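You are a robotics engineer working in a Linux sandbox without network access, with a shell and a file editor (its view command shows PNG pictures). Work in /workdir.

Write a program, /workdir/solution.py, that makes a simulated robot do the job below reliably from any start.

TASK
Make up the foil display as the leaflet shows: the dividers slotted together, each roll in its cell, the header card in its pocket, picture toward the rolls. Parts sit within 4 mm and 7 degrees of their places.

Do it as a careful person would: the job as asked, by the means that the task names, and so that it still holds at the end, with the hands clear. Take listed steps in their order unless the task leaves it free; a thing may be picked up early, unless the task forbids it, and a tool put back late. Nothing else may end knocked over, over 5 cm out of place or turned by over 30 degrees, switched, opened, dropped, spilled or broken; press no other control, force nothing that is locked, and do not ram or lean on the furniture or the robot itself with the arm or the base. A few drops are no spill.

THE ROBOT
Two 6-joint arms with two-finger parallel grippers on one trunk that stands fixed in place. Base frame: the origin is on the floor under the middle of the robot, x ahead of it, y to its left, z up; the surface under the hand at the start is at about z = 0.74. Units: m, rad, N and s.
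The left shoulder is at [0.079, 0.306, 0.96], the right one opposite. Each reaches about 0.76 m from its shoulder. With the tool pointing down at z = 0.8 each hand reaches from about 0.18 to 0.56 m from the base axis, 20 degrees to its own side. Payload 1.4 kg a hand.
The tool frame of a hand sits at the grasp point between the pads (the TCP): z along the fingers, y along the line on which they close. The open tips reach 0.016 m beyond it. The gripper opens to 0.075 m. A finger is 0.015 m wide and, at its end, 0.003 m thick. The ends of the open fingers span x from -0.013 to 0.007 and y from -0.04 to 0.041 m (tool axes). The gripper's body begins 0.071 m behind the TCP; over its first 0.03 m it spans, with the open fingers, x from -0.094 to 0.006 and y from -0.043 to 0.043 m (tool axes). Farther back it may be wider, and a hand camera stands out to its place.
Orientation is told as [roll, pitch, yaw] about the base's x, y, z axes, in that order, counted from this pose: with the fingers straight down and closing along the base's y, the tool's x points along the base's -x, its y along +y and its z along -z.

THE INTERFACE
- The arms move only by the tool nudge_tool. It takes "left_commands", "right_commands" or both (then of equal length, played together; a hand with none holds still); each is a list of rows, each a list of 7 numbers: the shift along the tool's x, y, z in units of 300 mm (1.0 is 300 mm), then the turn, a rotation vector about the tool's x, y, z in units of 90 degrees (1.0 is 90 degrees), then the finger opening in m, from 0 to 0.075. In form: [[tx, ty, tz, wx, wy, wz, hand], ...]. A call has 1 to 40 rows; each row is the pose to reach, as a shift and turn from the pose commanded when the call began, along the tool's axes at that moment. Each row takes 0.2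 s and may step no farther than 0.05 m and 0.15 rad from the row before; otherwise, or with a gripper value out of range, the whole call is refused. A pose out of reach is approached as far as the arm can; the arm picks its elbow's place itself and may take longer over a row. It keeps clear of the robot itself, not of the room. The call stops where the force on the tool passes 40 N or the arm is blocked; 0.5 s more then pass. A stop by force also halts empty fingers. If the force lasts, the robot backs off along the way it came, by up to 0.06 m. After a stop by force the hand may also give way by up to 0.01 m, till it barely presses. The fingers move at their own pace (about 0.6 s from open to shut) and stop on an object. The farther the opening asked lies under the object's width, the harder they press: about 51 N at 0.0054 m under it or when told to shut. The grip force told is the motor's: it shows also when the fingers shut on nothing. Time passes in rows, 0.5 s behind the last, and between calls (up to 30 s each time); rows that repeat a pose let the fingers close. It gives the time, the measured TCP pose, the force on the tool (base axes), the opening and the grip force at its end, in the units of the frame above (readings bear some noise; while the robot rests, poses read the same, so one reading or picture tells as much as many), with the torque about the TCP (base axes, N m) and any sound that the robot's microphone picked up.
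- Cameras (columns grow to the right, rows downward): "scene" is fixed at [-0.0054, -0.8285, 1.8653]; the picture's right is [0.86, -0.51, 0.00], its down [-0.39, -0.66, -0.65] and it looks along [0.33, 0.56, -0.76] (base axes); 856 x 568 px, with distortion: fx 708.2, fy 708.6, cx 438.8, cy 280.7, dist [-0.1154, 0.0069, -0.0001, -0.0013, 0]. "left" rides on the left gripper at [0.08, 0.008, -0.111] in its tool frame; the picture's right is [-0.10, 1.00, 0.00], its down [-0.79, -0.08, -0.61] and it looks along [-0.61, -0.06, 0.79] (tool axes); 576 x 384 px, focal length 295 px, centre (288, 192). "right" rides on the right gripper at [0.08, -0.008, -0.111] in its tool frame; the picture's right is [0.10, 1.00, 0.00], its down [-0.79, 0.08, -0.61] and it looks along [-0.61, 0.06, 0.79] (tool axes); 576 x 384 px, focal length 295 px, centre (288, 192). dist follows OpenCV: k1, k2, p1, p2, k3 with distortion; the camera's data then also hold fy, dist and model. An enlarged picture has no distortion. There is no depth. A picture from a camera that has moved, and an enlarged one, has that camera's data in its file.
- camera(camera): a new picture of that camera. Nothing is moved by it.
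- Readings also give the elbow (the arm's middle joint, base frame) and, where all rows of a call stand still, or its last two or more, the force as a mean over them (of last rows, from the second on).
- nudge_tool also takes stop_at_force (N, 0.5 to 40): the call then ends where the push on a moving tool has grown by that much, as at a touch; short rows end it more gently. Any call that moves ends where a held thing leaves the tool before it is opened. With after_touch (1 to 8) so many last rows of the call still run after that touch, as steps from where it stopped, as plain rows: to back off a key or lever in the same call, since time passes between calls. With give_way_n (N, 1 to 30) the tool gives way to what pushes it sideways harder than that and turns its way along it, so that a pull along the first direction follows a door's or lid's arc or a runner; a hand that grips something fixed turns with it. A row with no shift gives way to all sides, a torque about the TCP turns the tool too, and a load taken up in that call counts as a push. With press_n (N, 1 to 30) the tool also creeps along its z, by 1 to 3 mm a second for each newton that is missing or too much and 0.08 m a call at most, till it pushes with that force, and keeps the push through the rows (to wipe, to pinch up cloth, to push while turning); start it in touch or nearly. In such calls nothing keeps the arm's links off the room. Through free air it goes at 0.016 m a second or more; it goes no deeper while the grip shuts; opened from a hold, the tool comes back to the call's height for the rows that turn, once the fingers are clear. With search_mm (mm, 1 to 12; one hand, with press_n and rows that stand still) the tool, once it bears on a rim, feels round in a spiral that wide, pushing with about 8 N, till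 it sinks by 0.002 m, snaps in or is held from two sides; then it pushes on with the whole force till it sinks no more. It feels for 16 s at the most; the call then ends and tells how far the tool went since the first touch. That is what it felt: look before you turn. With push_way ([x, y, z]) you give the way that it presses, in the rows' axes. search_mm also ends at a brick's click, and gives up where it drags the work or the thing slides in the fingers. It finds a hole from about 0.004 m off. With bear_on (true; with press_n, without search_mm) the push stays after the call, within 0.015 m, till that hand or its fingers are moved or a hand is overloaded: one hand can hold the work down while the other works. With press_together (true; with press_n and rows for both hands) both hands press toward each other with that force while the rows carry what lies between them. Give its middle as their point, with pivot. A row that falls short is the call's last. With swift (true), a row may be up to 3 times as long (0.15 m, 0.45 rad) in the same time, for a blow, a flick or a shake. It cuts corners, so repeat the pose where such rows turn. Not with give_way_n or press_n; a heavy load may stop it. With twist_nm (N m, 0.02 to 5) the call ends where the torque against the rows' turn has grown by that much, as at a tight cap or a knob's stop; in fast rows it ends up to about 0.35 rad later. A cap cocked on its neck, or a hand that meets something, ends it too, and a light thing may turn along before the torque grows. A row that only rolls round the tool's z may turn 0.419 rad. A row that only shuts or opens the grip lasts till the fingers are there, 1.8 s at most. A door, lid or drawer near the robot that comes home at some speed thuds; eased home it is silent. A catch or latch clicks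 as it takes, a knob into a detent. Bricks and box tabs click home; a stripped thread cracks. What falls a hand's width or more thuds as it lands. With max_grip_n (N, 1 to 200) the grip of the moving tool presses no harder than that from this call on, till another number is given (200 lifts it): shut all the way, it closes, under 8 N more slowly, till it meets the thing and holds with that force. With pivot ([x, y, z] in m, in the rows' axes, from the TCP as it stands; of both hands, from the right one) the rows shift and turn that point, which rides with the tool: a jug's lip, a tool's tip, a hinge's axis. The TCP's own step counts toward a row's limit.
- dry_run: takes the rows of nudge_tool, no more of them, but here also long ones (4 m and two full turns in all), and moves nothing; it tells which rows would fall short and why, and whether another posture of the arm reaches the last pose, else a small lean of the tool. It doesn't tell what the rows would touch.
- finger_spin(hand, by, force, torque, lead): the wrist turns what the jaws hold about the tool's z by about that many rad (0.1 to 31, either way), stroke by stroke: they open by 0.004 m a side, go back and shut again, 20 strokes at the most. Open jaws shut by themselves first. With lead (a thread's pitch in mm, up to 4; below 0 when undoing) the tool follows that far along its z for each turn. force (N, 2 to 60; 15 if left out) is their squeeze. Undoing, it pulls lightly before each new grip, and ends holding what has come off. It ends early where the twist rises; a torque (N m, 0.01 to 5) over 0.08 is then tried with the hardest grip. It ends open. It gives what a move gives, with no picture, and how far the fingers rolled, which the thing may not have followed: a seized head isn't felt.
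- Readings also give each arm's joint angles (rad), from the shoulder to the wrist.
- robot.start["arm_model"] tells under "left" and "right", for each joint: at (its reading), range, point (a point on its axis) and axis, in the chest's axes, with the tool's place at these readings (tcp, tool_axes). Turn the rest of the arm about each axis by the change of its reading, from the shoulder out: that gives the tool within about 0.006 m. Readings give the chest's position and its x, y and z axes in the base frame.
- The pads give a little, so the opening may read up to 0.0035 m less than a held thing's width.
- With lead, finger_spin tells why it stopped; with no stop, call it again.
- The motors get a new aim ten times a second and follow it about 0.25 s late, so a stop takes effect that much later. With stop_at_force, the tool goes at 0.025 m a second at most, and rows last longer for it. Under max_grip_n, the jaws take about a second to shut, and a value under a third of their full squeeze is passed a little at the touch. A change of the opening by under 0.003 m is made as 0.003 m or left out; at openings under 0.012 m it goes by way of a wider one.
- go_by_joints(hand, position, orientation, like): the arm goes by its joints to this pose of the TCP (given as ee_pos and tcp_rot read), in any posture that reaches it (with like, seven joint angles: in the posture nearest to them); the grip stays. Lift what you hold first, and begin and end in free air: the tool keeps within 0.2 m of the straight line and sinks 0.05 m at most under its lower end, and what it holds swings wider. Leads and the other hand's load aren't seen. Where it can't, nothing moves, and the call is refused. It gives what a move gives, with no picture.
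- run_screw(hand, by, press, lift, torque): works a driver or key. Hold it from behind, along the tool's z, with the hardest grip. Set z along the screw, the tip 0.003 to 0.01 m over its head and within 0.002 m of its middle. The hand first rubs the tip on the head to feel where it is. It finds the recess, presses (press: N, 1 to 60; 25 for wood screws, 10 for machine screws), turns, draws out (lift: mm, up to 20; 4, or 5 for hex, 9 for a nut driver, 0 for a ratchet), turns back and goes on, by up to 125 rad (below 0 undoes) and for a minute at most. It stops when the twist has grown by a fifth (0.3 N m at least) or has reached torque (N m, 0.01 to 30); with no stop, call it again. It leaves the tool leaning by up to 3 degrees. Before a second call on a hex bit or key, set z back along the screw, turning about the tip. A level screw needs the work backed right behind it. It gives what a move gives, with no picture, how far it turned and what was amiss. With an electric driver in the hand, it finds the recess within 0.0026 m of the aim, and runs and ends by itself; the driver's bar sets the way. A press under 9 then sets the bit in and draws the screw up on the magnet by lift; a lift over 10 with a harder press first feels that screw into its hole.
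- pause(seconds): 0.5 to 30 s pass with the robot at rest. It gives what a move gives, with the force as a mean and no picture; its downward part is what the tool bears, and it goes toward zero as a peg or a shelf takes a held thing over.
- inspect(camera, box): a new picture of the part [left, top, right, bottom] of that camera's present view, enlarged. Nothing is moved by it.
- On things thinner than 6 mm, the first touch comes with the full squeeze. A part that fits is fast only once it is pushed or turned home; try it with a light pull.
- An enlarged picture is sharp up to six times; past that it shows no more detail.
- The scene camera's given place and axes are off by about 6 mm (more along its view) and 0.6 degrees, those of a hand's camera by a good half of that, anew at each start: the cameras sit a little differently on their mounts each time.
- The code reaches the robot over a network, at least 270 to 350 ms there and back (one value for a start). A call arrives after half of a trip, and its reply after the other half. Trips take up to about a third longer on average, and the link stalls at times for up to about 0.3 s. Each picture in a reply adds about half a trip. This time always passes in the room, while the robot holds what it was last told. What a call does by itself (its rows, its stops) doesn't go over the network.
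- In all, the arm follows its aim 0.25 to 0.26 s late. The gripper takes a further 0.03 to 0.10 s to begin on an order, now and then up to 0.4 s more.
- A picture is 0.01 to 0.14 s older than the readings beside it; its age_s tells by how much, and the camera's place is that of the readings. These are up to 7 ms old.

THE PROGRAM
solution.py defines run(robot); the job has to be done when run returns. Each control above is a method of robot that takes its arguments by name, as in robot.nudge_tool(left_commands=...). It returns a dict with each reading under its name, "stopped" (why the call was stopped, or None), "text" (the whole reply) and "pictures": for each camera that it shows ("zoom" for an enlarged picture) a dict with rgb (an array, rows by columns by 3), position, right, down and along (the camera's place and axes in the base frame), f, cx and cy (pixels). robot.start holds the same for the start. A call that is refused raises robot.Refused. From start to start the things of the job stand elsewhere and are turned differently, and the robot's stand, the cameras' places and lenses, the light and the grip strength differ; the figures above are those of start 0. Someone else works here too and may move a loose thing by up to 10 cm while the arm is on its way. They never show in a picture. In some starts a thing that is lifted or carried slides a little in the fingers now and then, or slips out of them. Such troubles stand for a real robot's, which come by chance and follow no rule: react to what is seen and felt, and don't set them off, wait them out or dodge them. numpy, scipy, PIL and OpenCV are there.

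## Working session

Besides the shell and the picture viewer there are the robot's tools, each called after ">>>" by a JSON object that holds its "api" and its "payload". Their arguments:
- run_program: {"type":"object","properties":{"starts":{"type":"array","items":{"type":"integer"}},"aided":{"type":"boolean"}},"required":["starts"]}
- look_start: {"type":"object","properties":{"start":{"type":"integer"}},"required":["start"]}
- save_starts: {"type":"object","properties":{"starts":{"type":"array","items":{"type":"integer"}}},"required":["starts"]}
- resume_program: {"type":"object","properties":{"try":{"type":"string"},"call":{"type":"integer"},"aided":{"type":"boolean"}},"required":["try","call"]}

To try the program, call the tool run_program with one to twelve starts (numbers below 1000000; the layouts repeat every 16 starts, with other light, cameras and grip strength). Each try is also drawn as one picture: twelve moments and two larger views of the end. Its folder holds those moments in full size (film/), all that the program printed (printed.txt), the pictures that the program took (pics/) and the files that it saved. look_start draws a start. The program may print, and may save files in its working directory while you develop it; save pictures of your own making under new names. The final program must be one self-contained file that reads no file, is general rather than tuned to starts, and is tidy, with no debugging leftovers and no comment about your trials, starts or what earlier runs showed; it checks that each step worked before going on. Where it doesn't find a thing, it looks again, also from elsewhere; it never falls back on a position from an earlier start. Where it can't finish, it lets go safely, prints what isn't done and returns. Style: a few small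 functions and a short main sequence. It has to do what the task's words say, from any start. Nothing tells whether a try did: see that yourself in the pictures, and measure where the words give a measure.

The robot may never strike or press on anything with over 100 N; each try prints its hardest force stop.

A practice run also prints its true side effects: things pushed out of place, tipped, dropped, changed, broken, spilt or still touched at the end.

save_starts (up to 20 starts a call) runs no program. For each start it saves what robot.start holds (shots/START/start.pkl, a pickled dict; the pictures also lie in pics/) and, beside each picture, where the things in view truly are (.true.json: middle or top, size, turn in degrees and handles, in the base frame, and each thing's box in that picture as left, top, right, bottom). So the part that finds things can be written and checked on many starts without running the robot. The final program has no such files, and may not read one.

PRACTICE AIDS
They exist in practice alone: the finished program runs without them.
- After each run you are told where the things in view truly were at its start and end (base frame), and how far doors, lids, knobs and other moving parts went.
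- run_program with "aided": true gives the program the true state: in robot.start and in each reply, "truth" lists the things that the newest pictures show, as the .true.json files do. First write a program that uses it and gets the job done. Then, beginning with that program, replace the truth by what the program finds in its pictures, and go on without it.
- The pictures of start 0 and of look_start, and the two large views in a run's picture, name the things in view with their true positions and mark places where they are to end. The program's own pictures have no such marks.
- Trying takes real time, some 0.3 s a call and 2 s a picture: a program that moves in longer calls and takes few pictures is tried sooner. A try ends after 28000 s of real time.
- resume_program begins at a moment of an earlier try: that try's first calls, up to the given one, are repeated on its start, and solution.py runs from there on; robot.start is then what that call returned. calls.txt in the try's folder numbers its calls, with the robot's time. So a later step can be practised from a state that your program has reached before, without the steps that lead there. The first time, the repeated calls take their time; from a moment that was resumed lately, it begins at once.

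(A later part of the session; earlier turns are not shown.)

View /workdir/runs/002_start1/pics/000_scene.png

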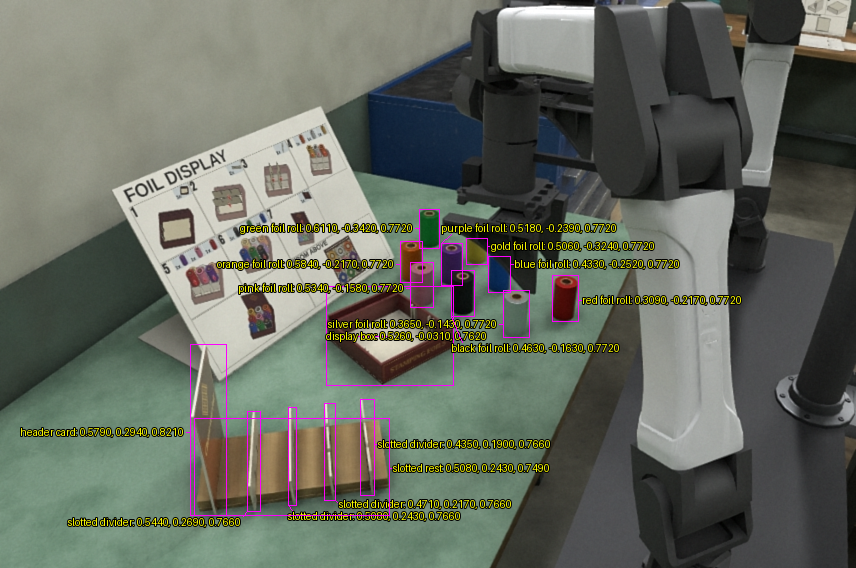

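```bash
cd /workdir; mkdir -p tmp; cat > tmp/mont.py <<'E'
import pickle,numpy as np,cv2,json
for g in range(4):
    ims=[]
    for i in range(g*4,g*4+4):
        s=pickle.load(open(f'shots/{i}/start.pkl','rb'))
        im=s['pictures']['scene']['rgb'][:,:,::-1].copy()
        cv2.putText(im,str(i),(10,30),0,1,(0,255,255),2)
        ims.append(cv2.resize(im,(856,568)))
    cv2.imwrite(f'tmp/m{g}.png',np.vstack([np.hstack(ims[:2]),np.hstack(ims[2:])]))
for i in range(16):
    s=pickle.load(open(f'shots/{i}/start.pkl','rb'))
    T={}
    for c in ['scene','left','right']:
        for t in json.load(open(f'shots/{i}/pics/000_{c}.true.json'))['things']:
            T[(t['name'],tuple(t['centre']))]=t
    print(i,s['pictures']['scene']['position'],s['pictures']['scene']['rgb'].shape,s['pictures']['scene']['f'],s['left_ee_pos'],s['right_ee_pos'],s['chest position'], s['pictures']['left']['f'])
    for t in T.values():
        print('    ',t['name'],t['centre'],t['size'],t['yaw'],t['tilt'],t['foot_top_z'], {k:v for k,v in t.items() if k not in('name','centre','size','yaw','tilt','foot_top_z','box')} or '')
E
python3 tmp/mont.py
```

```text
0 [-0.0054 -0.8285  1.8653] (568, 856, 3) 708.2 [0.2985, 0.3945, 0.9822] [0.3152, -0.2392, 0.9624] [0.0001, -0.0, 0.9599] 294.9
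     display box [0.467, -0.068, 0.762] [0.133, 0.142, 0.044] -76.0 0 [0.74, 0.784] 
     slotted divider [0.436, 0.237, 0.766] [0.124, 0.003, 0.04] -94.0 0 [0.746, 0.786] 
     slotted divider [0.481, 0.233, 0.766] [0.124, 0.003, 0.04] -94.0 0 [0.746, 0.786] 
     slotted divider [0.526, 0.23, 0.766] [0.124, 0.003, 0.04] -94.0 180 [0.746, 0.786] 
     slotted divider [0.571, 0.227, 0.766] [0.124, 0.003, 0.04] -94.0 180 [0.746, 0.786] 
     header card [0.613, 0.224, 0.821] [0.123, 0.003, 0.15] -94.0 2 [0.746, 0.896] 
     gold foil roll [0.456, -0.346, 0.772] [0.037, 0.037, 0.064] -104.0 0 [0.74, 0.804] 
     silver foil roll [0.386, -0.201, 0.772] [0.037, 0.037, 0.064] -101.0 0 [0.74, 0.804] 
     orange foil roll [0.628, -0.21, 0.772] [0.037, 0.037, 0.064] -84.0 0 [0.74, 0.804] 
     red foil roll [0.331, -0.389, 0.772] [0.037, 0.037, 0.064] -82.0 0 [0.74, 0.804] 
     pink foil roll [0.608, -0.15, 0.772] [0.037, 0.037, 0.064] -75.0 0 [0.74, 0.804] 
     purple foil roll [0.545, -0.216, 0.772] [0.037, 0.037, 0.064] -58.0 0 [0.74, 0.804] 
     blue foil roll [0.311, -0.168, 0.772] [0.037, 0.037, 0.064] -101.0 0 [0.74, 0.804] 
     green foil roll [0.596, -0.386, 0.772] [0.037, 0.037, 0.064] -122.0 0 [0.74, 0.804] 
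     black foil roll [0.45, -0.208, 0.772] [0.037, 0.037, 0.064] -118.0 0 [0.74, 0.804] 
     small letter t block [0.37, 0.49, 0.752] [0.014, 0.019, 0.023] -98.0 0 [0.74, 0.763] 
1 [0.088  0.6978 1.3703] (568, 856, 3) 680.4 [0.2697, 0.0437, 0.9892] [0.2995, -0.2581, 1.0228] [0.0001, 0.0001, 0.9602] 294.9
     display box [0.526, -0.031, 0.762] [0.133, 0.142, 0.044] -114.0 0 [0.74, 0.784] 
     slotted divider [0.435, 0.19, 0.766] [0.124, 0.003, 0.04] -54.0 0 [0.746, 0.786] 
     slotted divider [0.471, 0.217, 0.766] [0.124, 0.003, 0.04] -54.0 0 [0.746, 0.786] 
     slotted divider [0.508, 0.243, 0.766] [0.124, 0.003, 0.04] -54.0 180 [0.746, 0.786] 
     slotted divider [0.544, 0.269, 0.766] [0.124, 0.003, 0.04] -54.0 180 [0.746, 0.786] 
     header card [0.579, 0.294, 0.821] [0.123, 0.003, 0.15] -54.0 2 [0.746, 0.896] 
     gold foil roll [0.506, -0.324, 0.772] [0.037, 0.037, 0.064] -88.0 0 [0.74, 0.804] 
     silver foil roll [0.365, -0.143, 0.772] [0.037, 0.037, 0.064] -69.0 0 [0.74, 0.804] 
     orange foil roll [0.584, -0.217, 0.772] [0.037, 0.037, 0.064] -105.0 0 [0.74, 0.804] 
     red foil roll [0.309, -0.217, 0.772] [0.037, 0.037, 0.064] -106.0 0 [0.74, 0.804] 
     pink foil roll [0.534, -0.158, 0.772] [0.037, 0.037, 0.064] -95.0 0 [0.74, 0.804] 
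     purple foil roll [0.518, -0.239, 0.772] [0.037, 0.037, 0.064] -127.0 0 [0.74, 0.804] 
     blue foil roll [0.433, -0.252, 0.772] [0.037, 0.037, 0.064] -114.0 0 [0.74, 0.804] 
     green foil roll [0.611, -0.342, 0.772] [0.037, 0.037, 0.064] -98.0 0 [0.74, 0.804] 
     black foil roll [0.463, -0.163, 0.772] [0.037, 0.037, 0.064] -95.0 0 [0.74, 0.804] 
     slotted rest [0.508, 0.243, 0.749] [0.1, 0.22, 0.018] -54.0 0 [0.74, 0.758] 
2 [ 0.0217 -0.8126  1.7275] (568, 856, 3) 708.2 [0.288, 0.4131, 0.9601] [0.282, -0.1796, 1.0156] [-0.0, -0.0001, 0.9601] 294.9
     display box [0.492, -0.02, 0.762] [0.133, 0.142, 0.044] -126.0 0 [0.74, 0.784] 
     slotted divider [0.465, 0.206, 0.766] [0.124, 0.003, 0.04] -98.0 0 [0.746, 0.786] 
     slotted divider [0.509, 0.2, 0.766] [0.124, 0.003, 0.04] -98.0 0 [0.746, 0.786] 
     slotted divider [0.554, 0.193, 0.766] [0.124, 0.003, 0.04] -98.0 180 [0.746, 0.786] 
     slotted divider [0.598, 0.187, 0.766] [0.124, 0.003, 0.04] -98.0 180 [0.746, 0.786] 
     header card [0.64, 0.181, 0.821] [0.123, 0.003, 0.15] -98.0 2 [0.746, 0.896] 
     gold foil roll [0.519, -0.313, 0.772] [0.037, 0.037, 0.064] -112.0 0 [0.74, 0.804] 
     silver foil roll [0.355, -0.126, 0.772] [0.037, 0.037, 0.064] -119.0 0 [0.74, 0.804] 
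     orange foil roll [0.616, -0.237, 0.772] [0.037, 0.037, 0.064] -83.0 0 [0.74, 0.804] 
     red foil roll [0.328, -0.201, 0.772] [0.037, 0.037, 0.064] -96.0 0 [0.74, 0.804] 
     pink foil roll [0.666, -0.041, 0.772] [0.037, 0.037, 0.064] -101.0 0 [0.74, 0.804] 
     purple foil roll [0.423, -0.161, 0.772] [0.037, 0.037, 0.064] -110.0 0 [0.74, 0.804] 
     blue foil roll [0.384, -0.243, 0.772] [0.037, 0.037, 0.064] -95.0 0 [0.74, 0.804] 
     green foil roll [0.594, -0.331, 0.772] [0.037, 0.037, 0.064] -54.0 0 [0.74, 0.804] 
     black foil roll [0.643, -0.138, 0.772] [0.037, 0.037, 0.064] -58.0 0 [0.74, 0.804] 
     small letter t block [0.42, 0.54, 0.752] [0.014, 0.019, 0.023] -98.0 0 [0.74, 0.763] 
3 [0.3487 0.2572 1.7785] (568, 856, 3) 618.4 [0.2786, 0.4288, 0.9592] [0.3415, -0.1992, 0.9832] [-0.0001, -0.0001, 0.96] 294.9
     display box [0.493, 0.035, 0.762] [0.133, 0.142, 0.044] -63.0 0 [0.74, 0.784] 
     slotted divider [0.455, 0.201, 0.766] [0.124, 0.003, 0.04] -70.0 0 [0.746, 0.786] 
     slotted divider [0.498, 0.216, 0.766] [0.124, 0.003, 0.04] -70.0 0 [0.746, 0.786] 
     slotted divider [0.54, 0.231, 0.766] [0.124, 0.003, 0.04] -70.0 180 [0.746, 0.786] 
     slotted divider [0.583, 0.246, 0.766] [0.124, 0.003, 0.04] -70.0 180 [0.746, 0.786] 
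     header card [0.623, 0.26, 0.821] [0.123, 0.003, 0.15] -70.0 2 [0.746, 0.896] 
     gold foil roll [0.5, -0.251, 0.772] [0.037, 0.037, 0.064] -115.0 0 [0.74, 0.804] 
     silver foil roll [0.396, -0.11, 0.772] [0.037, 0.037, 0.064] -94.0 0 [0.74, 0.804] 
     orange foil roll [0.678, -0.136, 0.772] [0.037, 0.037, 0.064] -95.0 0 [0.74, 0.804] 
     red foil roll [0.416, -0.269, 0.772] [0.037, 0.037, 0.064] -76.0 0 [0.74, 0.804] 
     pink foil roll [0.601, -0.165, 0.772] [0.037, 0.037, 0.064] -125.0 0 [0.74, 0.804] 
     purple foil roll [0.529, -0.166, 0.772] [0.037, 0.037, 0.064] -87.0 0 [0.74, 0.804] 
     blue foil roll [0.414, -0.205, 0.772] [0.037, 0.037, 0.064] -98.0 0 [0.74, 0.804] 
     green foil roll [0.699, -0.232, 0.772] [0.037, 0.037, 0.064] -110.0 0 [0.74, 0.804] 
     black foil roll [0.46, -0.094, 0.772] [0.037, 0.037, 0.064] -81.0 0 [0.74, 0.804] 
     small letter t block [0.42, 0.59, 0.752] [0.014, 0.019, 0.023] -98.0 0 [0.74, 0.763] 
4 [-0.351  -1.1666  1.7142] (568, 856, 3) 708.2 [0.28, 0.4294, 0.9609] [0.2945, -0.1579, 0.9891] [-0.0001, 0.0001, 0.96] 294.9
     display box [0.5, 0.023, 0.762] [0.133, 0.142, 0.044] -116.0 0 [0.74, 0.784] 
     slotted divider [0.405, 0.233, 0.766] [0.124, 0.003, 0.04] -84.0 0 [0.746, 0.786] 
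     slotted divider [0.45, 0.238, 0.766] [0.124, 0.003, 0.04] -84.0 0 [0.746, 0.786] 
     slotted divider [0.494, 0.243, 0.766] [0.124, 0.003, 0.04] -84.0 180 [0.746, 0.786] 
     slotted divider [0.539, 0.248, 0.766] [0.124, 0.003, 0.04] -84.0 180 [0.746, 0.786] 
     header card [0.581, 0.252, 0.821] [0.123, 0.003, 0.15] -84.0 2 [0.746, 0.896] 
     gold foil roll [0.491, -0.253, 0.772] [0.037, 0.037, 0.064] -106.0 0 [0.74, 0.804] 
     silver foil roll [0.403, -0.125, 0.772] [0.037, 0.037, 0.064] -118.0 0 [0.74, 0.804] 
     orange foil roll [0.574, -0.194, 0.772] [0.037, 0.037, 0.064] -74.0 0 [0.74, 0.804] 
     red foil roll [0.293, -0.217, 0.772] [0.037, 0.037, 0.064] -63.0 0 [0.74, 0.804] 
     pink foil roll [0.562, -0.127, 0.772] [0.037, 0.037, 0.064] -83.0 0 [0.74, 0.804] 
     purple foil roll [0.499, -0.164, 0.772] [0.037, 0.037, 0.064] -99.0 0 [0.74, 0.804] 
     blue foil roll [0.421, -0.21, 0.772] [0.037, 0.037, 0.064] -52.0 0 [0.74, 0.804] 
     green foil roll [0.566, -0.295, 0.772] [0.037, 0.037, 0.064] -81.0 0 [0.74, 0.804] 
     black foil roll [0.475, -0.11, 0.772] [0.037, 0.037, 0.064] -90.0 0 [0.74, 0.804] 
     small letter t block [0.37, 0.59, 0.752] [0.014, 0.019, 0.023] -98.0 0 [0.74, 0.763] 
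5 [-0.1348 -1.3227  1.7563] (568, 856, 3) 708.2 [0.277, 0.4312, 0.9607] [0.3683, -0.2328, 0.9626] [0.0, 0.0001, 0.96] 294.9
     display box [0.532, 0.051, 0.762] [0.133, 0.142, 0.044] -79.0 0 [0.74, 0.784] 
     slotted divider [0.438, 0.202, 0.766] [0.124, 0.003, 0.04] -64.0 0 [0.746, 0.786] 
     slotted divider [0.478, 0.222, 0.766] [0.124, 0.003, 0.04] -64.0 0 [0.746, 0.786] 
     slotted divider [0.519, 0.242, 0.766] [0.124, 0.003, 0.04] -64.0 180 [0.746, 0.786] 
     slotted divider [0.559, 0.262, 0.766] [0.124, 0.003, 0.04] -64.0 180 [0.746, 0.786] 
     header card [0.597, 0.28, 0.821] [0.123, 0.003, 0.15] -64.0 2 [0.746, 0.896] 
     gold foil roll [0.5, -0.304, 0.772] [0.037, 0.037, 0.064] -88.0 0 [0.74, 0.804] 
     silver foil roll [0.543, -0.071, 0.772] [0.037, 0.037, 0.064] -71.0 0 [0.74, 0.804] 
     orange foil roll [0.607, -0.217, 0.772] [0.037, 0.037, 0.064] -70.0 0 [0.74, 0.804] 
     red foil roll [0.406, -0.304, 0.772] [0.037, 0.037, 0.064] -91.0 0 [0.74, 0.804] 
     pink foil roll [0.474, -0.093, 0.772] [0.037, 0.037, 0.064] -119.0 0 [0.74, 0.804] 
     purple foil roll [0.414, -0.174, 0.772] [0.037, 0.037, 0.064] -64.0 0 [0.74, 0.804] 
     blue foil roll [0.329, -0.123, 0.772] [0.037, 0.037, 0.064] -94.0 0 [0.74, 0.804] 
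     green foil roll [0.594, -0.363, 0.772] [0.037, 0.037, 0.064] -114.0 0 [0.74, 0.804] 
     black foil roll [0.612, -0.072, 0.772] [0.037, 0.037, 0.064] -62.0 0 [0.74, 0.804] 
     small letter t block [0.42, 0.54, 0.752] [0.014, 0.019, 0.023] -98.0 0 [0.74, 0.763] 
6 [ 0.4066 -0.7373  1.359 ] (568, 856, 3) 620.1 [0.2835, 0.4218, 0.9599] [0.3174, -0.235, 0.9625] [0.0001, -0.0, 0.96] 294.9
     display box [0.436, 0.02, 0.762] [0.133, 0.142, 0.044] -124.0 0 [0.74, 0.784] 
     slotted divider [0.391, 0.29, 0.766] [0.124, 0.003, 0.04] -93.0 0 [0.746, 0.786] 
     slotted divider [0.436, 0.287, 0.766] [0.124, 0.003, 0.04] -93.0 0 [0.746, 0.786] 
     slotted divider [0.481, 0.285, 0.766] [0.124, 0.003, 0.04] -93.0 180 [0.746, 0.786] 
     slotted divider [0.526, 0.282, 0.766] [0.124, 0.003, 0.04] -93.0 180 [0.746, 0.786] 
     header card [0.568, 0.28, 0.821] [0.123, 0.003, 0.15] -93.0 2 [0.746, 0.896] 
     gold foil roll [0.455, -0.321, 0.772] [0.037, 0.037, 0.064] -66.0 0 [0.74, 0.804] 
     silver foil roll [0.292, -0.115, 0.772] [0.037, 0.037, 0.064] -105.0 0 [0.74, 0.804] 
     orange foil roll [0.55, -0.245, 0.772] [0.037, 0.037, 0.064] -89.0 0 [0.74, 0.804] 
     red foil roll [0.302, -0.19, 0.772] [0.037, 0.037, 0.064] -59.0 0 [0.74, 0.804] 
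     pink foil roll [0.571, -0.179, 0.772] [0.037, 0.037, 0.064] -100.0 0 [0.74, 0.804] 
     purple foil roll [0.385, -0.136, 0.772] [0.037, 0.037, 0.064] -68.0 0 [0.74, 0.804] 
     blue foil roll [0.35, -0.255, 0.772] [0.037, 0.037, 0.064] -79.0 0 [0.74, 0.804] 
     green foil roll [0.567, -0.316, 0.772] [0.037, 0.037, 0.064] -102.0 0 [0.74, 0.804] 
     black foil roll [0.481, -0.184, 0.772] [0.037, 0.037, 0.064] -116.0 0 [0.74, 0.804] 
     small letter t block [0.37, 0.54, 0.752] [0.014, 0.019, 0.023] -98.0 0 [0.74, 0.763] 
7 [0.0537 0.7426 1.3904] (568, 856, 3) 666.3 [0.2534, 0.1031, 1.0178] [0.3428, -0.1973, 0.9624] [-0.0, 0.0002, 0.9599] 294.9
     display box [0.469, 0.037, 0.762] [0.133, 0.142, 0.044] -106.0 0 [0.74, 0.784] 
     slotted divider [0.434, 0.282, 0.766] [0.124, 0.003, 0.04] -64.0 0 [0.746, 0.786] 
     slotted divider [0.475, 0.301, 0.766] [0.124, 0.003, 0.04] -64.0 0 [0.746, 0.786] 
     slotted divider [0.515, 0.321, 0.766] [0.124, 0.003, 0.04] -64.0 180 [0.746, 0.786] 
     slotted divider [0.556, 0.341, 0.766] [0.124, 0.003, 0.04] -64.0 180 [0.746, 0.786] 
     header card [0.594, 0.36, 0.821] [0.123, 0.003, 0.15] -64.0 2 [0.746, 0.896] 
     gold foil roll [0.508, -0.239, 0.772] [0.037, 0.037, 0.064] -90.0 0 [0.74, 0.804] 
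     silver foil roll [0.33, -0.119, 0.772] [0.037, 0.037, 0.064] -98.0 0 [0.74, 0.804] 
     orange foil roll [0.594, -0.192, 0.772] [0.037, 0.037, 0.064] -63.0 0 [0.74, 0.804] 
     red foil roll [0.32, -0.196, 0.772] [0.037, 0.037, 0.064] -71.0 0 [0.74, 0.804] 
     pink foil roll [0.604, -0.124, 0.772] [0.037, 0.037, 0.064] -79.0 0 [0.74, 0.804] 
     purple foil roll [0.486, -0.166, 0.772] [0.037, 0.037, 0.064] -93.0 0 [0.74, 0.804] 
     blue foil roll [0.391, -0.126, 0.772] [0.037, 0.037, 0.064] -90.0 0 [0.74, 0.804] 
     green foil roll [0.45, -0.271, 0.772] [0.037, 0.037, 0.064] -96.0 0 [0.74, 0.804] 
     black foil roll [0.485, -0.102, 0.772] [0.037, 0.037, 0.064] -109.0 0 [0.74, 0.804] 
     slotted rest [0.515, 0.321, 0.749] [0.1, 0.22, 0.018] -64.0 0 [0.74, 0.758] 
8 [0.2906 0.5717 1.5223] (568, 856, 3) 552.1 [0.2688, 0.0488, 0.9631] [0.2914, -0.267, 0.9929] [-0.0001, -0.0002, 0.9599] 294.9
     display box [0.451, -0.009, 0.762] [0.133, 0.142, 0.044] -104.0 0 [0.74, 0.784] 
     slotted divider [0.281, 0.243, 0.766] [0.124, 0.003, 0.04] -93.0 0 [0.746, 0.786] 
     slotted divider [0.326, 0.24, 0.766] [0.124, 0.003, 0.04] -93.0 0 [0.746, 0.786] 
     slotted divider [0.371, 0.238, 0.766] [0.124, 0.003, 0.04] -93.0 180 [0.746, 0.786] 
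     slotted divider [0.416, 0.235, 0.766] [0.124, 0.003, 0.04] -93.0 180 [0.746, 0.786] 
     header card [0.458, 0.232, 0.821] [0.123, 0.003, 0.15] -93.0 2 [0.746, 0.896] 
     gold foil roll [0.461, -0.341, 0.772] [0.037, 0.037, 0.064] -80.0 0 [0.74, 0.804] 
     silver foil roll [0.371, -0.135, 0.772] [0.037, 0.037, 0.064] -93.0 0 [0.74, 0.804] 
     orange foil roll [0.541, -0.222, 0.772] [0.037, 0.037, 0.064] -111.0 0 [0.74, 0.804] 
     red foil roll [0.34, -0.306, 0.772] [0.037, 0.037, 0.064] -107.0 0 [0.74, 0.804] 
     pink foil roll [0.548, -0.145, 0.772] [0.037, 0.037, 0.064] -95.0 0 [0.74, 0.804] 
     purple foil roll [0.473, -0.278, 0.772] [0.037, 0.037, 0.064] -90.0 0 [0.74, 0.804] 
     blue foil roll [0.296, -0.196, 0.772] [0.037, 0.037, 0.064] -102.0 0 [0.74, 0.804] 
     green foil roll [0.539, -0.323, 0.772] [0.037, 0.037, 0.064] -118.0 0 [0.74, 0.804] 
     black foil roll [0.426, -0.164, 0.772] [0.037, 0.037, 0.064] -85.0 0 [0.74, 0.804] 
     slotted rest [0.371, 0.238, 0.749] [0.1, 0.22, 0.018] -93.0 0 [0.74, 0.758] 
9 [-0.2072  0.6547  1.8364] (568, 856, 3) 708.2 [0.2958, 0.3996, 0.9593] [0.3566, -0.2921, 0.9626] [-0.0, 0.0, 0.9599] 294.9
     display box [0.447, -0.025, 0.762] [0.133, 0.142, 0.044] -125.0 0 [0.74, 0.784] 
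     slotted divider [0.313, 0.302, 0.766] [0.124, 0.003, 0.04] -116.0 0 [0.746, 0.786] 
     slotted divider [0.353, 0.282, 0.766] [0.124, 0.003, 0.04] -116.0 0 [0.746, 0.786] 
     slotted divider [0.394, 0.263, 0.766] [0.124, 0.003, 0.04] -116.0 180 [0.746, 0.786] 
     slotted divider [0.434, 0.243, 0.766] [0.124, 0.003, 0.04] -116.0 180 [0.746, 0.786] 
     header card [0.473, 0.225, 0.821] [0.123, 0.003, 0.15] -116.0 2 [0.746, 0.896] 
     gold foil roll [0.488, -0.353, 0.772] [0.037, 0.037, 0.064] -76.0 0 [0.74, 0.804] 
     silver foil roll [0.391, -0.158, 0.772] [0.037, 0.037, 0.064] -93.0 0 [0.74, 0.804] 
     orange foil roll [0.566, -0.25, 0.772] [0.037, 0.037, 0.064] -76.0 0 [0.74, 0.804] 
     red foil roll [0.285, -0.312, 0.772] [0.037, 0.037, 0.064] -67.0 0 [0.74, 0.804] 
     pink foil roll [0.583, -0.05, 0.772] [0.037, 0.037, 0.064] -118.0 0 [0.74, 0.804] 
     purple foil roll [0.578, -0.163, 0.772] [0.037, 0.037, 0.064] -68.0 0 [0.74, 0.804] 
     blue foil roll [0.299, -0.222, 0.772] [0.037, 0.037, 0.064] -98.0 0 [0.74, 0.804] 
     green foil roll [0.662, -0.225, 0.772] [0.037, 0.037, 0.064] -64.0 0 [0.74, 0.804] 
     black foil roll [0.461, -0.181, 0.772] [0.037, 0.037, 0.064] -118.0 0 [0.74, 0.804] 
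     small letter t block [0.37, 0.54, 0.752] [0.014, 0.019, 0.023] -98.0 0 [0.74, 0.763] 
10 [-0.1812 -1.2248  1.9261] (568, 856, 3) 708.2 [0.2979, 0.3938, 0.985] [0.296, -0.2619, 1.0132] [-0.0, 0.0001, 0.9601] 294.9
     display box [0.528, -0.066, 0.762] [0.133, 0.142, 0.044] -111.0 0 [0.74, 0.784] 
     slotted divider [0.44, 0.171, 0.766] [0.124, 0.003, 0.04] -68.0 0 [0.746, 0.786] 
     slotted divider [0.482, 0.188, 0.766] [0.124, 0.003, 0.04] -68.0 0 [0.746, 0.786] 
     slotted divider [0.523, 0.205, 0.766] [0.124, 0.003, 0.04] -68.0 180 [0.746, 0.786] 
     slotted divider [0.565, 0.222, 0.766] [0.124, 0.003, 0.04] -68.0 180 [0.746, 0.786] 
     header card [0.604, 0.238, 0.821] [0.123, 0.003, 0.15] -68.0 2 [0.746, 0.896] 
     gold foil roll [0.471, -0.374, 0.772] [0.037, 0.037, 0.064] -63.0 0 [0.74, 0.804] 
     silver foil roll [0.296, -0.11, 0.772] [0.037, 0.037, 0.064] -81.0 0 [0.74, 0.804] 
     orange foil roll [0.59, -0.272, 0.772] [0.037, 0.037, 0.064] -84.0 0 [0.74, 0.804] 
     red foil roll [0.351, -0.363, 0.772] [0.037, 0.037, 0.064] -92.0 0 [0.74, 0.804] 
     pink foil roll [0.54, -0.196, 0.772] [0.037, 0.037, 0.064] -93.0 0 [0.74, 0.804] 
     purple foil roll [0.534, -0.265, 0.772] [0.037, 0.037, 0.064] -97.0 0 [0.74, 0.804] 
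     blue foil roll [0.357, -0.199, 0.772] [0.037, 0.037, 0.064] -98.0 0 [0.74, 0.804] 
     green foil roll [0.435, -0.287, 0.772] [0.037, 0.037, 0.064] -74.0 0 [0.74, 0.804] 
     black foil roll [0.461, -0.195, 0.772] [0.037, 0.037, 0.064] -98.0 0 [0.74, 0.804] 
     small letter t block [0.37, 0.49, 0.752] [0.014, 0.019, 0.023] -98.0 0 [0.74, 0.763] 
11 [0.0986 0.6399 1.5384] (568, 856, 3) 708.2 [0.3161, 0.1141, 0.9946] [0.3476, -0.188, 0.9628] [0.0001, 0.0001, 0.96] 294.9
     display box [0.51, 0.069, 0.762] [0.133, 0.142, 0.044] -102.0 0 [0.74, 0.784] 
     slotted divider [0.412, 0.279, 0.766] [0.124, 0.003, 0.04] -63.0 0 [0.746, 0.786] 
     slotted divider [0.452, 0.299, 0.766] [0.124, 0.003, 0.04] -63.0 0 [0.746, 0.786] 
     slotted divider [0.492, 0.32, 0.766] [0.124, 0.003, 0.04] -63.0 180 [0.746, 0.786] 
     slotted divider [0.532, 0.34, 0.766] [0.124, 0.003, 0.04] -63.0 180 [0.746, 0.786] 
     header card [0.57, 0.36, 0.821] [0.123, 0.003, 0.15] -63.0 2 [0.746, 0.896] 
     gold foil roll [0.476, -0.269, 0.772] [0.037, 0.037, 0.064] -88.0 0 [0.74, 0.804] 
     silver foil roll [0.385, -0.12, 0.772] [0.037, 0.037, 0.064] -70.0 0 [0.74, 0.804] 
     orange foil roll [0.624, -0.081, 0.772] [0.037, 0.037, 0.064] -70.0 0 [0.74, 0.804] 
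     red foil roll [0.373, -0.275, 0.772] [0.037, 0.037, 0.064] -86.0 0 [0.74, 0.804] 
     pink foil roll [0.636, 0.002, 0.772] [0.037, 0.037, 0.064] -96.0 0 [0.74, 0.804] 
     purple foil roll [0.532, -0.147, 0.772] [0.037, 0.037, 0.064] -79.0 0 [0.74, 0.804] 
     blue foil roll [0.29, -0.122, 0.772] [0.037, 0.037, 0.064] -96.0 0 [0.74, 0.804] 
     green foil roll [0.626, -0.21, 0.772] [0.037, 0.037, 0.064] -55.0 0 [0.74, 0.804] 
     black foil roll [0.472, -0.141, 0.772] [0.037, 0.037, 0.064] -85.0 0 [0.74, 0.804] 
     slotted rest [0.492, 0.32, 0.749] [0.1, 0.22, 0.018] -63.0 0 [0.74, 0.758] 
12 [ 0.2533 -0.4921  1.6499] (568, 856, 3) 575.6 [0.3136, 0.1184, 0.9878] [0.3471, -0.1893, 0.9627] [0.0001, -0.0002, 0.9599] 294.9
     display box [0.474, 0.005, 0.762] [0.133, 0.142, 0.044] -90.0 0 [0.74, 0.784] 
     slotted divider [0.438, 0.303, 0.766] [0.124, 0.003, 0.04] -76.0 0 [0.746, 0.786] 
     slotted divider [0.482, 0.314, 0.766] [0.124, 0.003, 0.04] -76.0 0 [0.746, 0.786] 
     slotted divider [0.526, 0.325, 0.766] [0.124, 0.003, 0.04] -76.0 180 [0.746, 0.786] 
     slotted divider [0.569, 0.336, 0.766] [0.124, 0.003, 0.04] -76.0 180 [0.746, 0.786] 
     header card [0.61, 0.347, 0.821] [0.123, 0.003, 0.15] -76.0 2 [0.746, 0.896] 
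     gold foil roll [0.447, -0.254, 0.772] [0.037, 0.037, 0.064] -103.0 0 [0.74, 0.804] 
     silver foil roll [0.356, -0.113, 0.772] [0.037, 0.037, 0.064] -78.0 0 [0.74, 0.804] 
     orange foil roll [0.539, -0.198, 0.772] [0.037, 0.037, 0.064] -80.0 0 [0.74, 0.804] 
     red foil roll [0.32, -0.263, 0.772] [0.037, 0.037, 0.064] -80.0 0 [0.74, 0.804] 
     pink foil roll [0.628, 0.019, 0.772] [0.037, 0.037, 0.064] -102.0 0 [0.74, 0.804] 
     purple foil roll [0.458, -0.189, 0.772] [0.037, 0.037, 0.064] -108.0 0 [0.74, 0.804] 
     blue foil roll [0.369, -0.177, 0.772] [0.037, 0.037, 0.064] -98.0 0 [0.74, 0.804] 
     green foil roll [0.629, -0.219, 0.772] [0.037, 0.037, 0.064] -126.0 0 [0.74, 0.804] 
     black foil roll [0.504, -0.113, 0.772] [0.037, 0.037, 0.064] -61.0 0 [0.74, 0.804] 
     slotted rest [0.526, 0.325, 0.749] [0.1, 0.22, 0.018] -76.0 0 [0.74, 0.758] 
13 [0.1074 0.4536 1.6005] (568, 856, 3) 701.3 [0.2869, 0.4163, 0.9614] [0.321, -0.2314, 0.9905] [0.0, -0.0001, 0.9599] 294.9
     display box [0.513, -0.01, 0.762] [0.133, 0.142, 0.044] -119.0 0 [0.74, 0.784] 
     slotted divider [0.446, 0.204, 0.766] [0.124, 0.003, 0.04] -86.0 0 [0.746, 0.786] 
     slotted divider [0.491, 0.207, 0.766] [0.124, 0.003, 0.04] -86.0 0 [0.746, 0.786] 
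     slotted divider [0.536, 0.21, 0.766] [0.124, 0.003, 0.04] -86.0 180 [0.746, 0.786] 
     slotted divider [0.58, 0.213, 0.766] [0.124, 0.003, 0.04] -86.0 180 [0.746, 0.786] 
     header card [0.623, 0.216, 0.821] [0.123, 0.003, 0.15] -86.0 2 [0.746, 0.896] 
     gold foil roll [0.536, -0.339, 0.772] [0.037, 0.037, 0.064] -91.0 0 [0.74, 0.804] 
     silver foil roll [0.405, -0.149, 0.772] [0.037, 0.037, 0.064] -120.0 0 [0.74, 0.804] 
     orange foil roll [0.687, -0.249, 0.772] [0.037, 0.037, 0.064] -120.0 0 [0.74, 0.804] 
     red foil roll [0.438, -0.306, 0.772] [0.037, 0.037, 0.064] -109.0 0 [0.74, 0.804] 
     pink foil roll [0.618, -0.208, 0.772] [0.037, 0.037, 0.064] -63.0 0 [0.74, 0.804] 
     purple foil roll [0.543, -0.224, 0.772] [0.037, 0.037, 0.064] -89.0 0 [0.74, 0.804] 
     blue foil roll [0.336, -0.135, 0.772] [0.037, 0.037, 0.064] -67.0 0 [0.74, 0.804] 
     green foil roll [0.619, -0.3, 0.772] [0.037, 0.037, 0.064] -119.0 0 [0.74, 0.804] 
     black foil roll [0.54, -0.168, 0.772] [0.037, 0.037, 0.064] -95.0 0 [0.74, 0.804] 
     small letter t block [0.42, 0.54, 0.752] [0.014, 0.019, 0.023] -98.0 0 [0.74, 0.763] 
14 [ 0.0979 -1.3388  1.7685] (568, 856, 3) 708.2 [0.3247, 0.0836, 0.9625] [0.3526, -0.2895, 0.9628] [-0.0001, 0.0, 0.96] 294.9
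     display box [0.578, 0.012, 0.762] [0.133, 0.142, 0.044] -117.0 0 [0.74, 0.784] 
     slotted divider [0.418, 0.285, 0.766] [0.124, 0.003, 0.04] -119.0 0 [0.746, 0.786] 
     slotted divider [0.458, 0.263, 0.766] [0.124, 0.003, 0.04] -119.0 0 [0.746, 0.786] 
     slotted divider [0.497, 0.241, 0.766] [0.124, 0.003, 0.04] -119.0 180 [0.746, 0.786] 
     slotted divider [0.536, 0.22, 0.766] [0.124, 0.003, 0.04] -119.0 180 [0.746, 0.786] 
     header card [0.574, 0.199, 0.821] [0.123, 0.003, 0.15] -119.0 2 [0.746, 0.896] 
     gold foil roll [0.532, -0.343, 0.772] [0.037, 0.037, 0.064] -117.0 0 [0.74, 0.804] 
     silver foil roll [0.367, -0.155, 0.772] [0.037, 0.037, 0.064] -114.0 0 [0.74, 0.804] 
     orange foil roll [0.705, -0.119, 0.772] [0.037, 0.037, 0.064] -86.0 0 [0.74, 0.804] 
     red foil roll [0.365, -0.244, 0.772] [0.037, 0.037, 0.064] -95.0 0 [0.74, 0.804] 
     pink foil roll [0.645, -0.141, 0.772] [0.037, 0.037, 0.064] -74.0 0 [0.74, 0.804] 
     purple foil roll [0.609, -0.244, 0.772] [0.037, 0.037, 0.064] -91.0 0 [0.74, 0.804] 
     blue foil roll [0.47, -0.252, 0.772] [0.037, 0.037, 0.064] -62.0 0 [0.74, 0.804] 
     green foil roll [0.672, -0.286, 0.772] [0.037, 0.037, 0.064] -96.0 0 [0.74, 0.804] 
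     black foil roll [0.518, -0.175, 0.772] [0.037, 0.037, 0.064] -105.0 0 [0.74, 0.804] 
     slotted rest [0.497, 0.241, 0.749] [0.1, 0.22, 0.018] -119.0 0 [0.74, 0.758] 
15 [-0.0894 -0.705   1.9077] (568, 856, 3) 708.2 [0.3014, 0.3873, 0.9598] [0.2931, -0.2656, 0.9622] [-0.0002, -0.0001, 0.96] 294.9
     display box [0.444, -0.084, 0.762] [0.133, 0.142, 0.044] -110.0 0 [0.74, 0.784] 
     slotted divider [0.394, 0.256, 0.766] [0.124, 0.003, 0.04] -109.0 0 [0.746, 0.786] 
     slotted divider [0.437, 0.241, 0.766] [0.124, 0.003, 0.04] -109.0 0 [0.746, 0.786] 
     slotted divider [0.479, 0.227, 0.766] [0.124, 0.003, 0.04] -109.0 180 [0.746, 0.786] 
     slotted divider [0.522, 0.212, 0.766] [0.124, 0.003, 0.04] -109.0 180 [0.746, 0.786] 
     header card [0.562, 0.198, 0.821] [0.123, 0.003, 0.15] -109.0 2 [0.746, 0.896] 
     gold foil roll [0.451, -0.378, 0.772] [0.037, 0.037, 0.064] -80.0 0 [0.74, 0.804] 
     silver foil roll [0.303, -0.12, 0.772] [0.037, 0.037, 0.064] -80.0 0 [0.74, 0.804] 
     orange foil roll [0.576, -0.266, 0.772] [0.037, 0.037, 0.064] -78.0 0 [0.74, 0.804] 
     red foil roll [0.304, -0.239, 0.772] [0.037, 0.037, 0.064] -71.0 0 [0.74, 0.804] 
     pink foil roll [0.586, -0.185, 0.772] [0.037, 0.037, 0.064] -85.0 0 [0.74, 0.804] 
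     purple foil roll [0.452, -0.317, 0.772] [0.037, 0.037, 0.064] -91.0 0 [0.74, 0.804] 
     blue foil roll [0.371, -0.31, 0.772] [0.037, 0.037, 0.064] -98.0 0 [0.74, 0.804] 
     green foil roll [0.636, -0.377, 0.772] [0.037, 0.037, 0.064] -64.0 0 [0.74, 0.804] 
     black foil roll [0.46, -0.256, 0.772] [0.037, 0.037, 0.064] -65.0 0 [0.74, 0.804] 
     small letter t block [0.37, 0.49, 0.752] [0.014, 0.019, 0.023] -98.0 0 [0.74, 0.763] 
```

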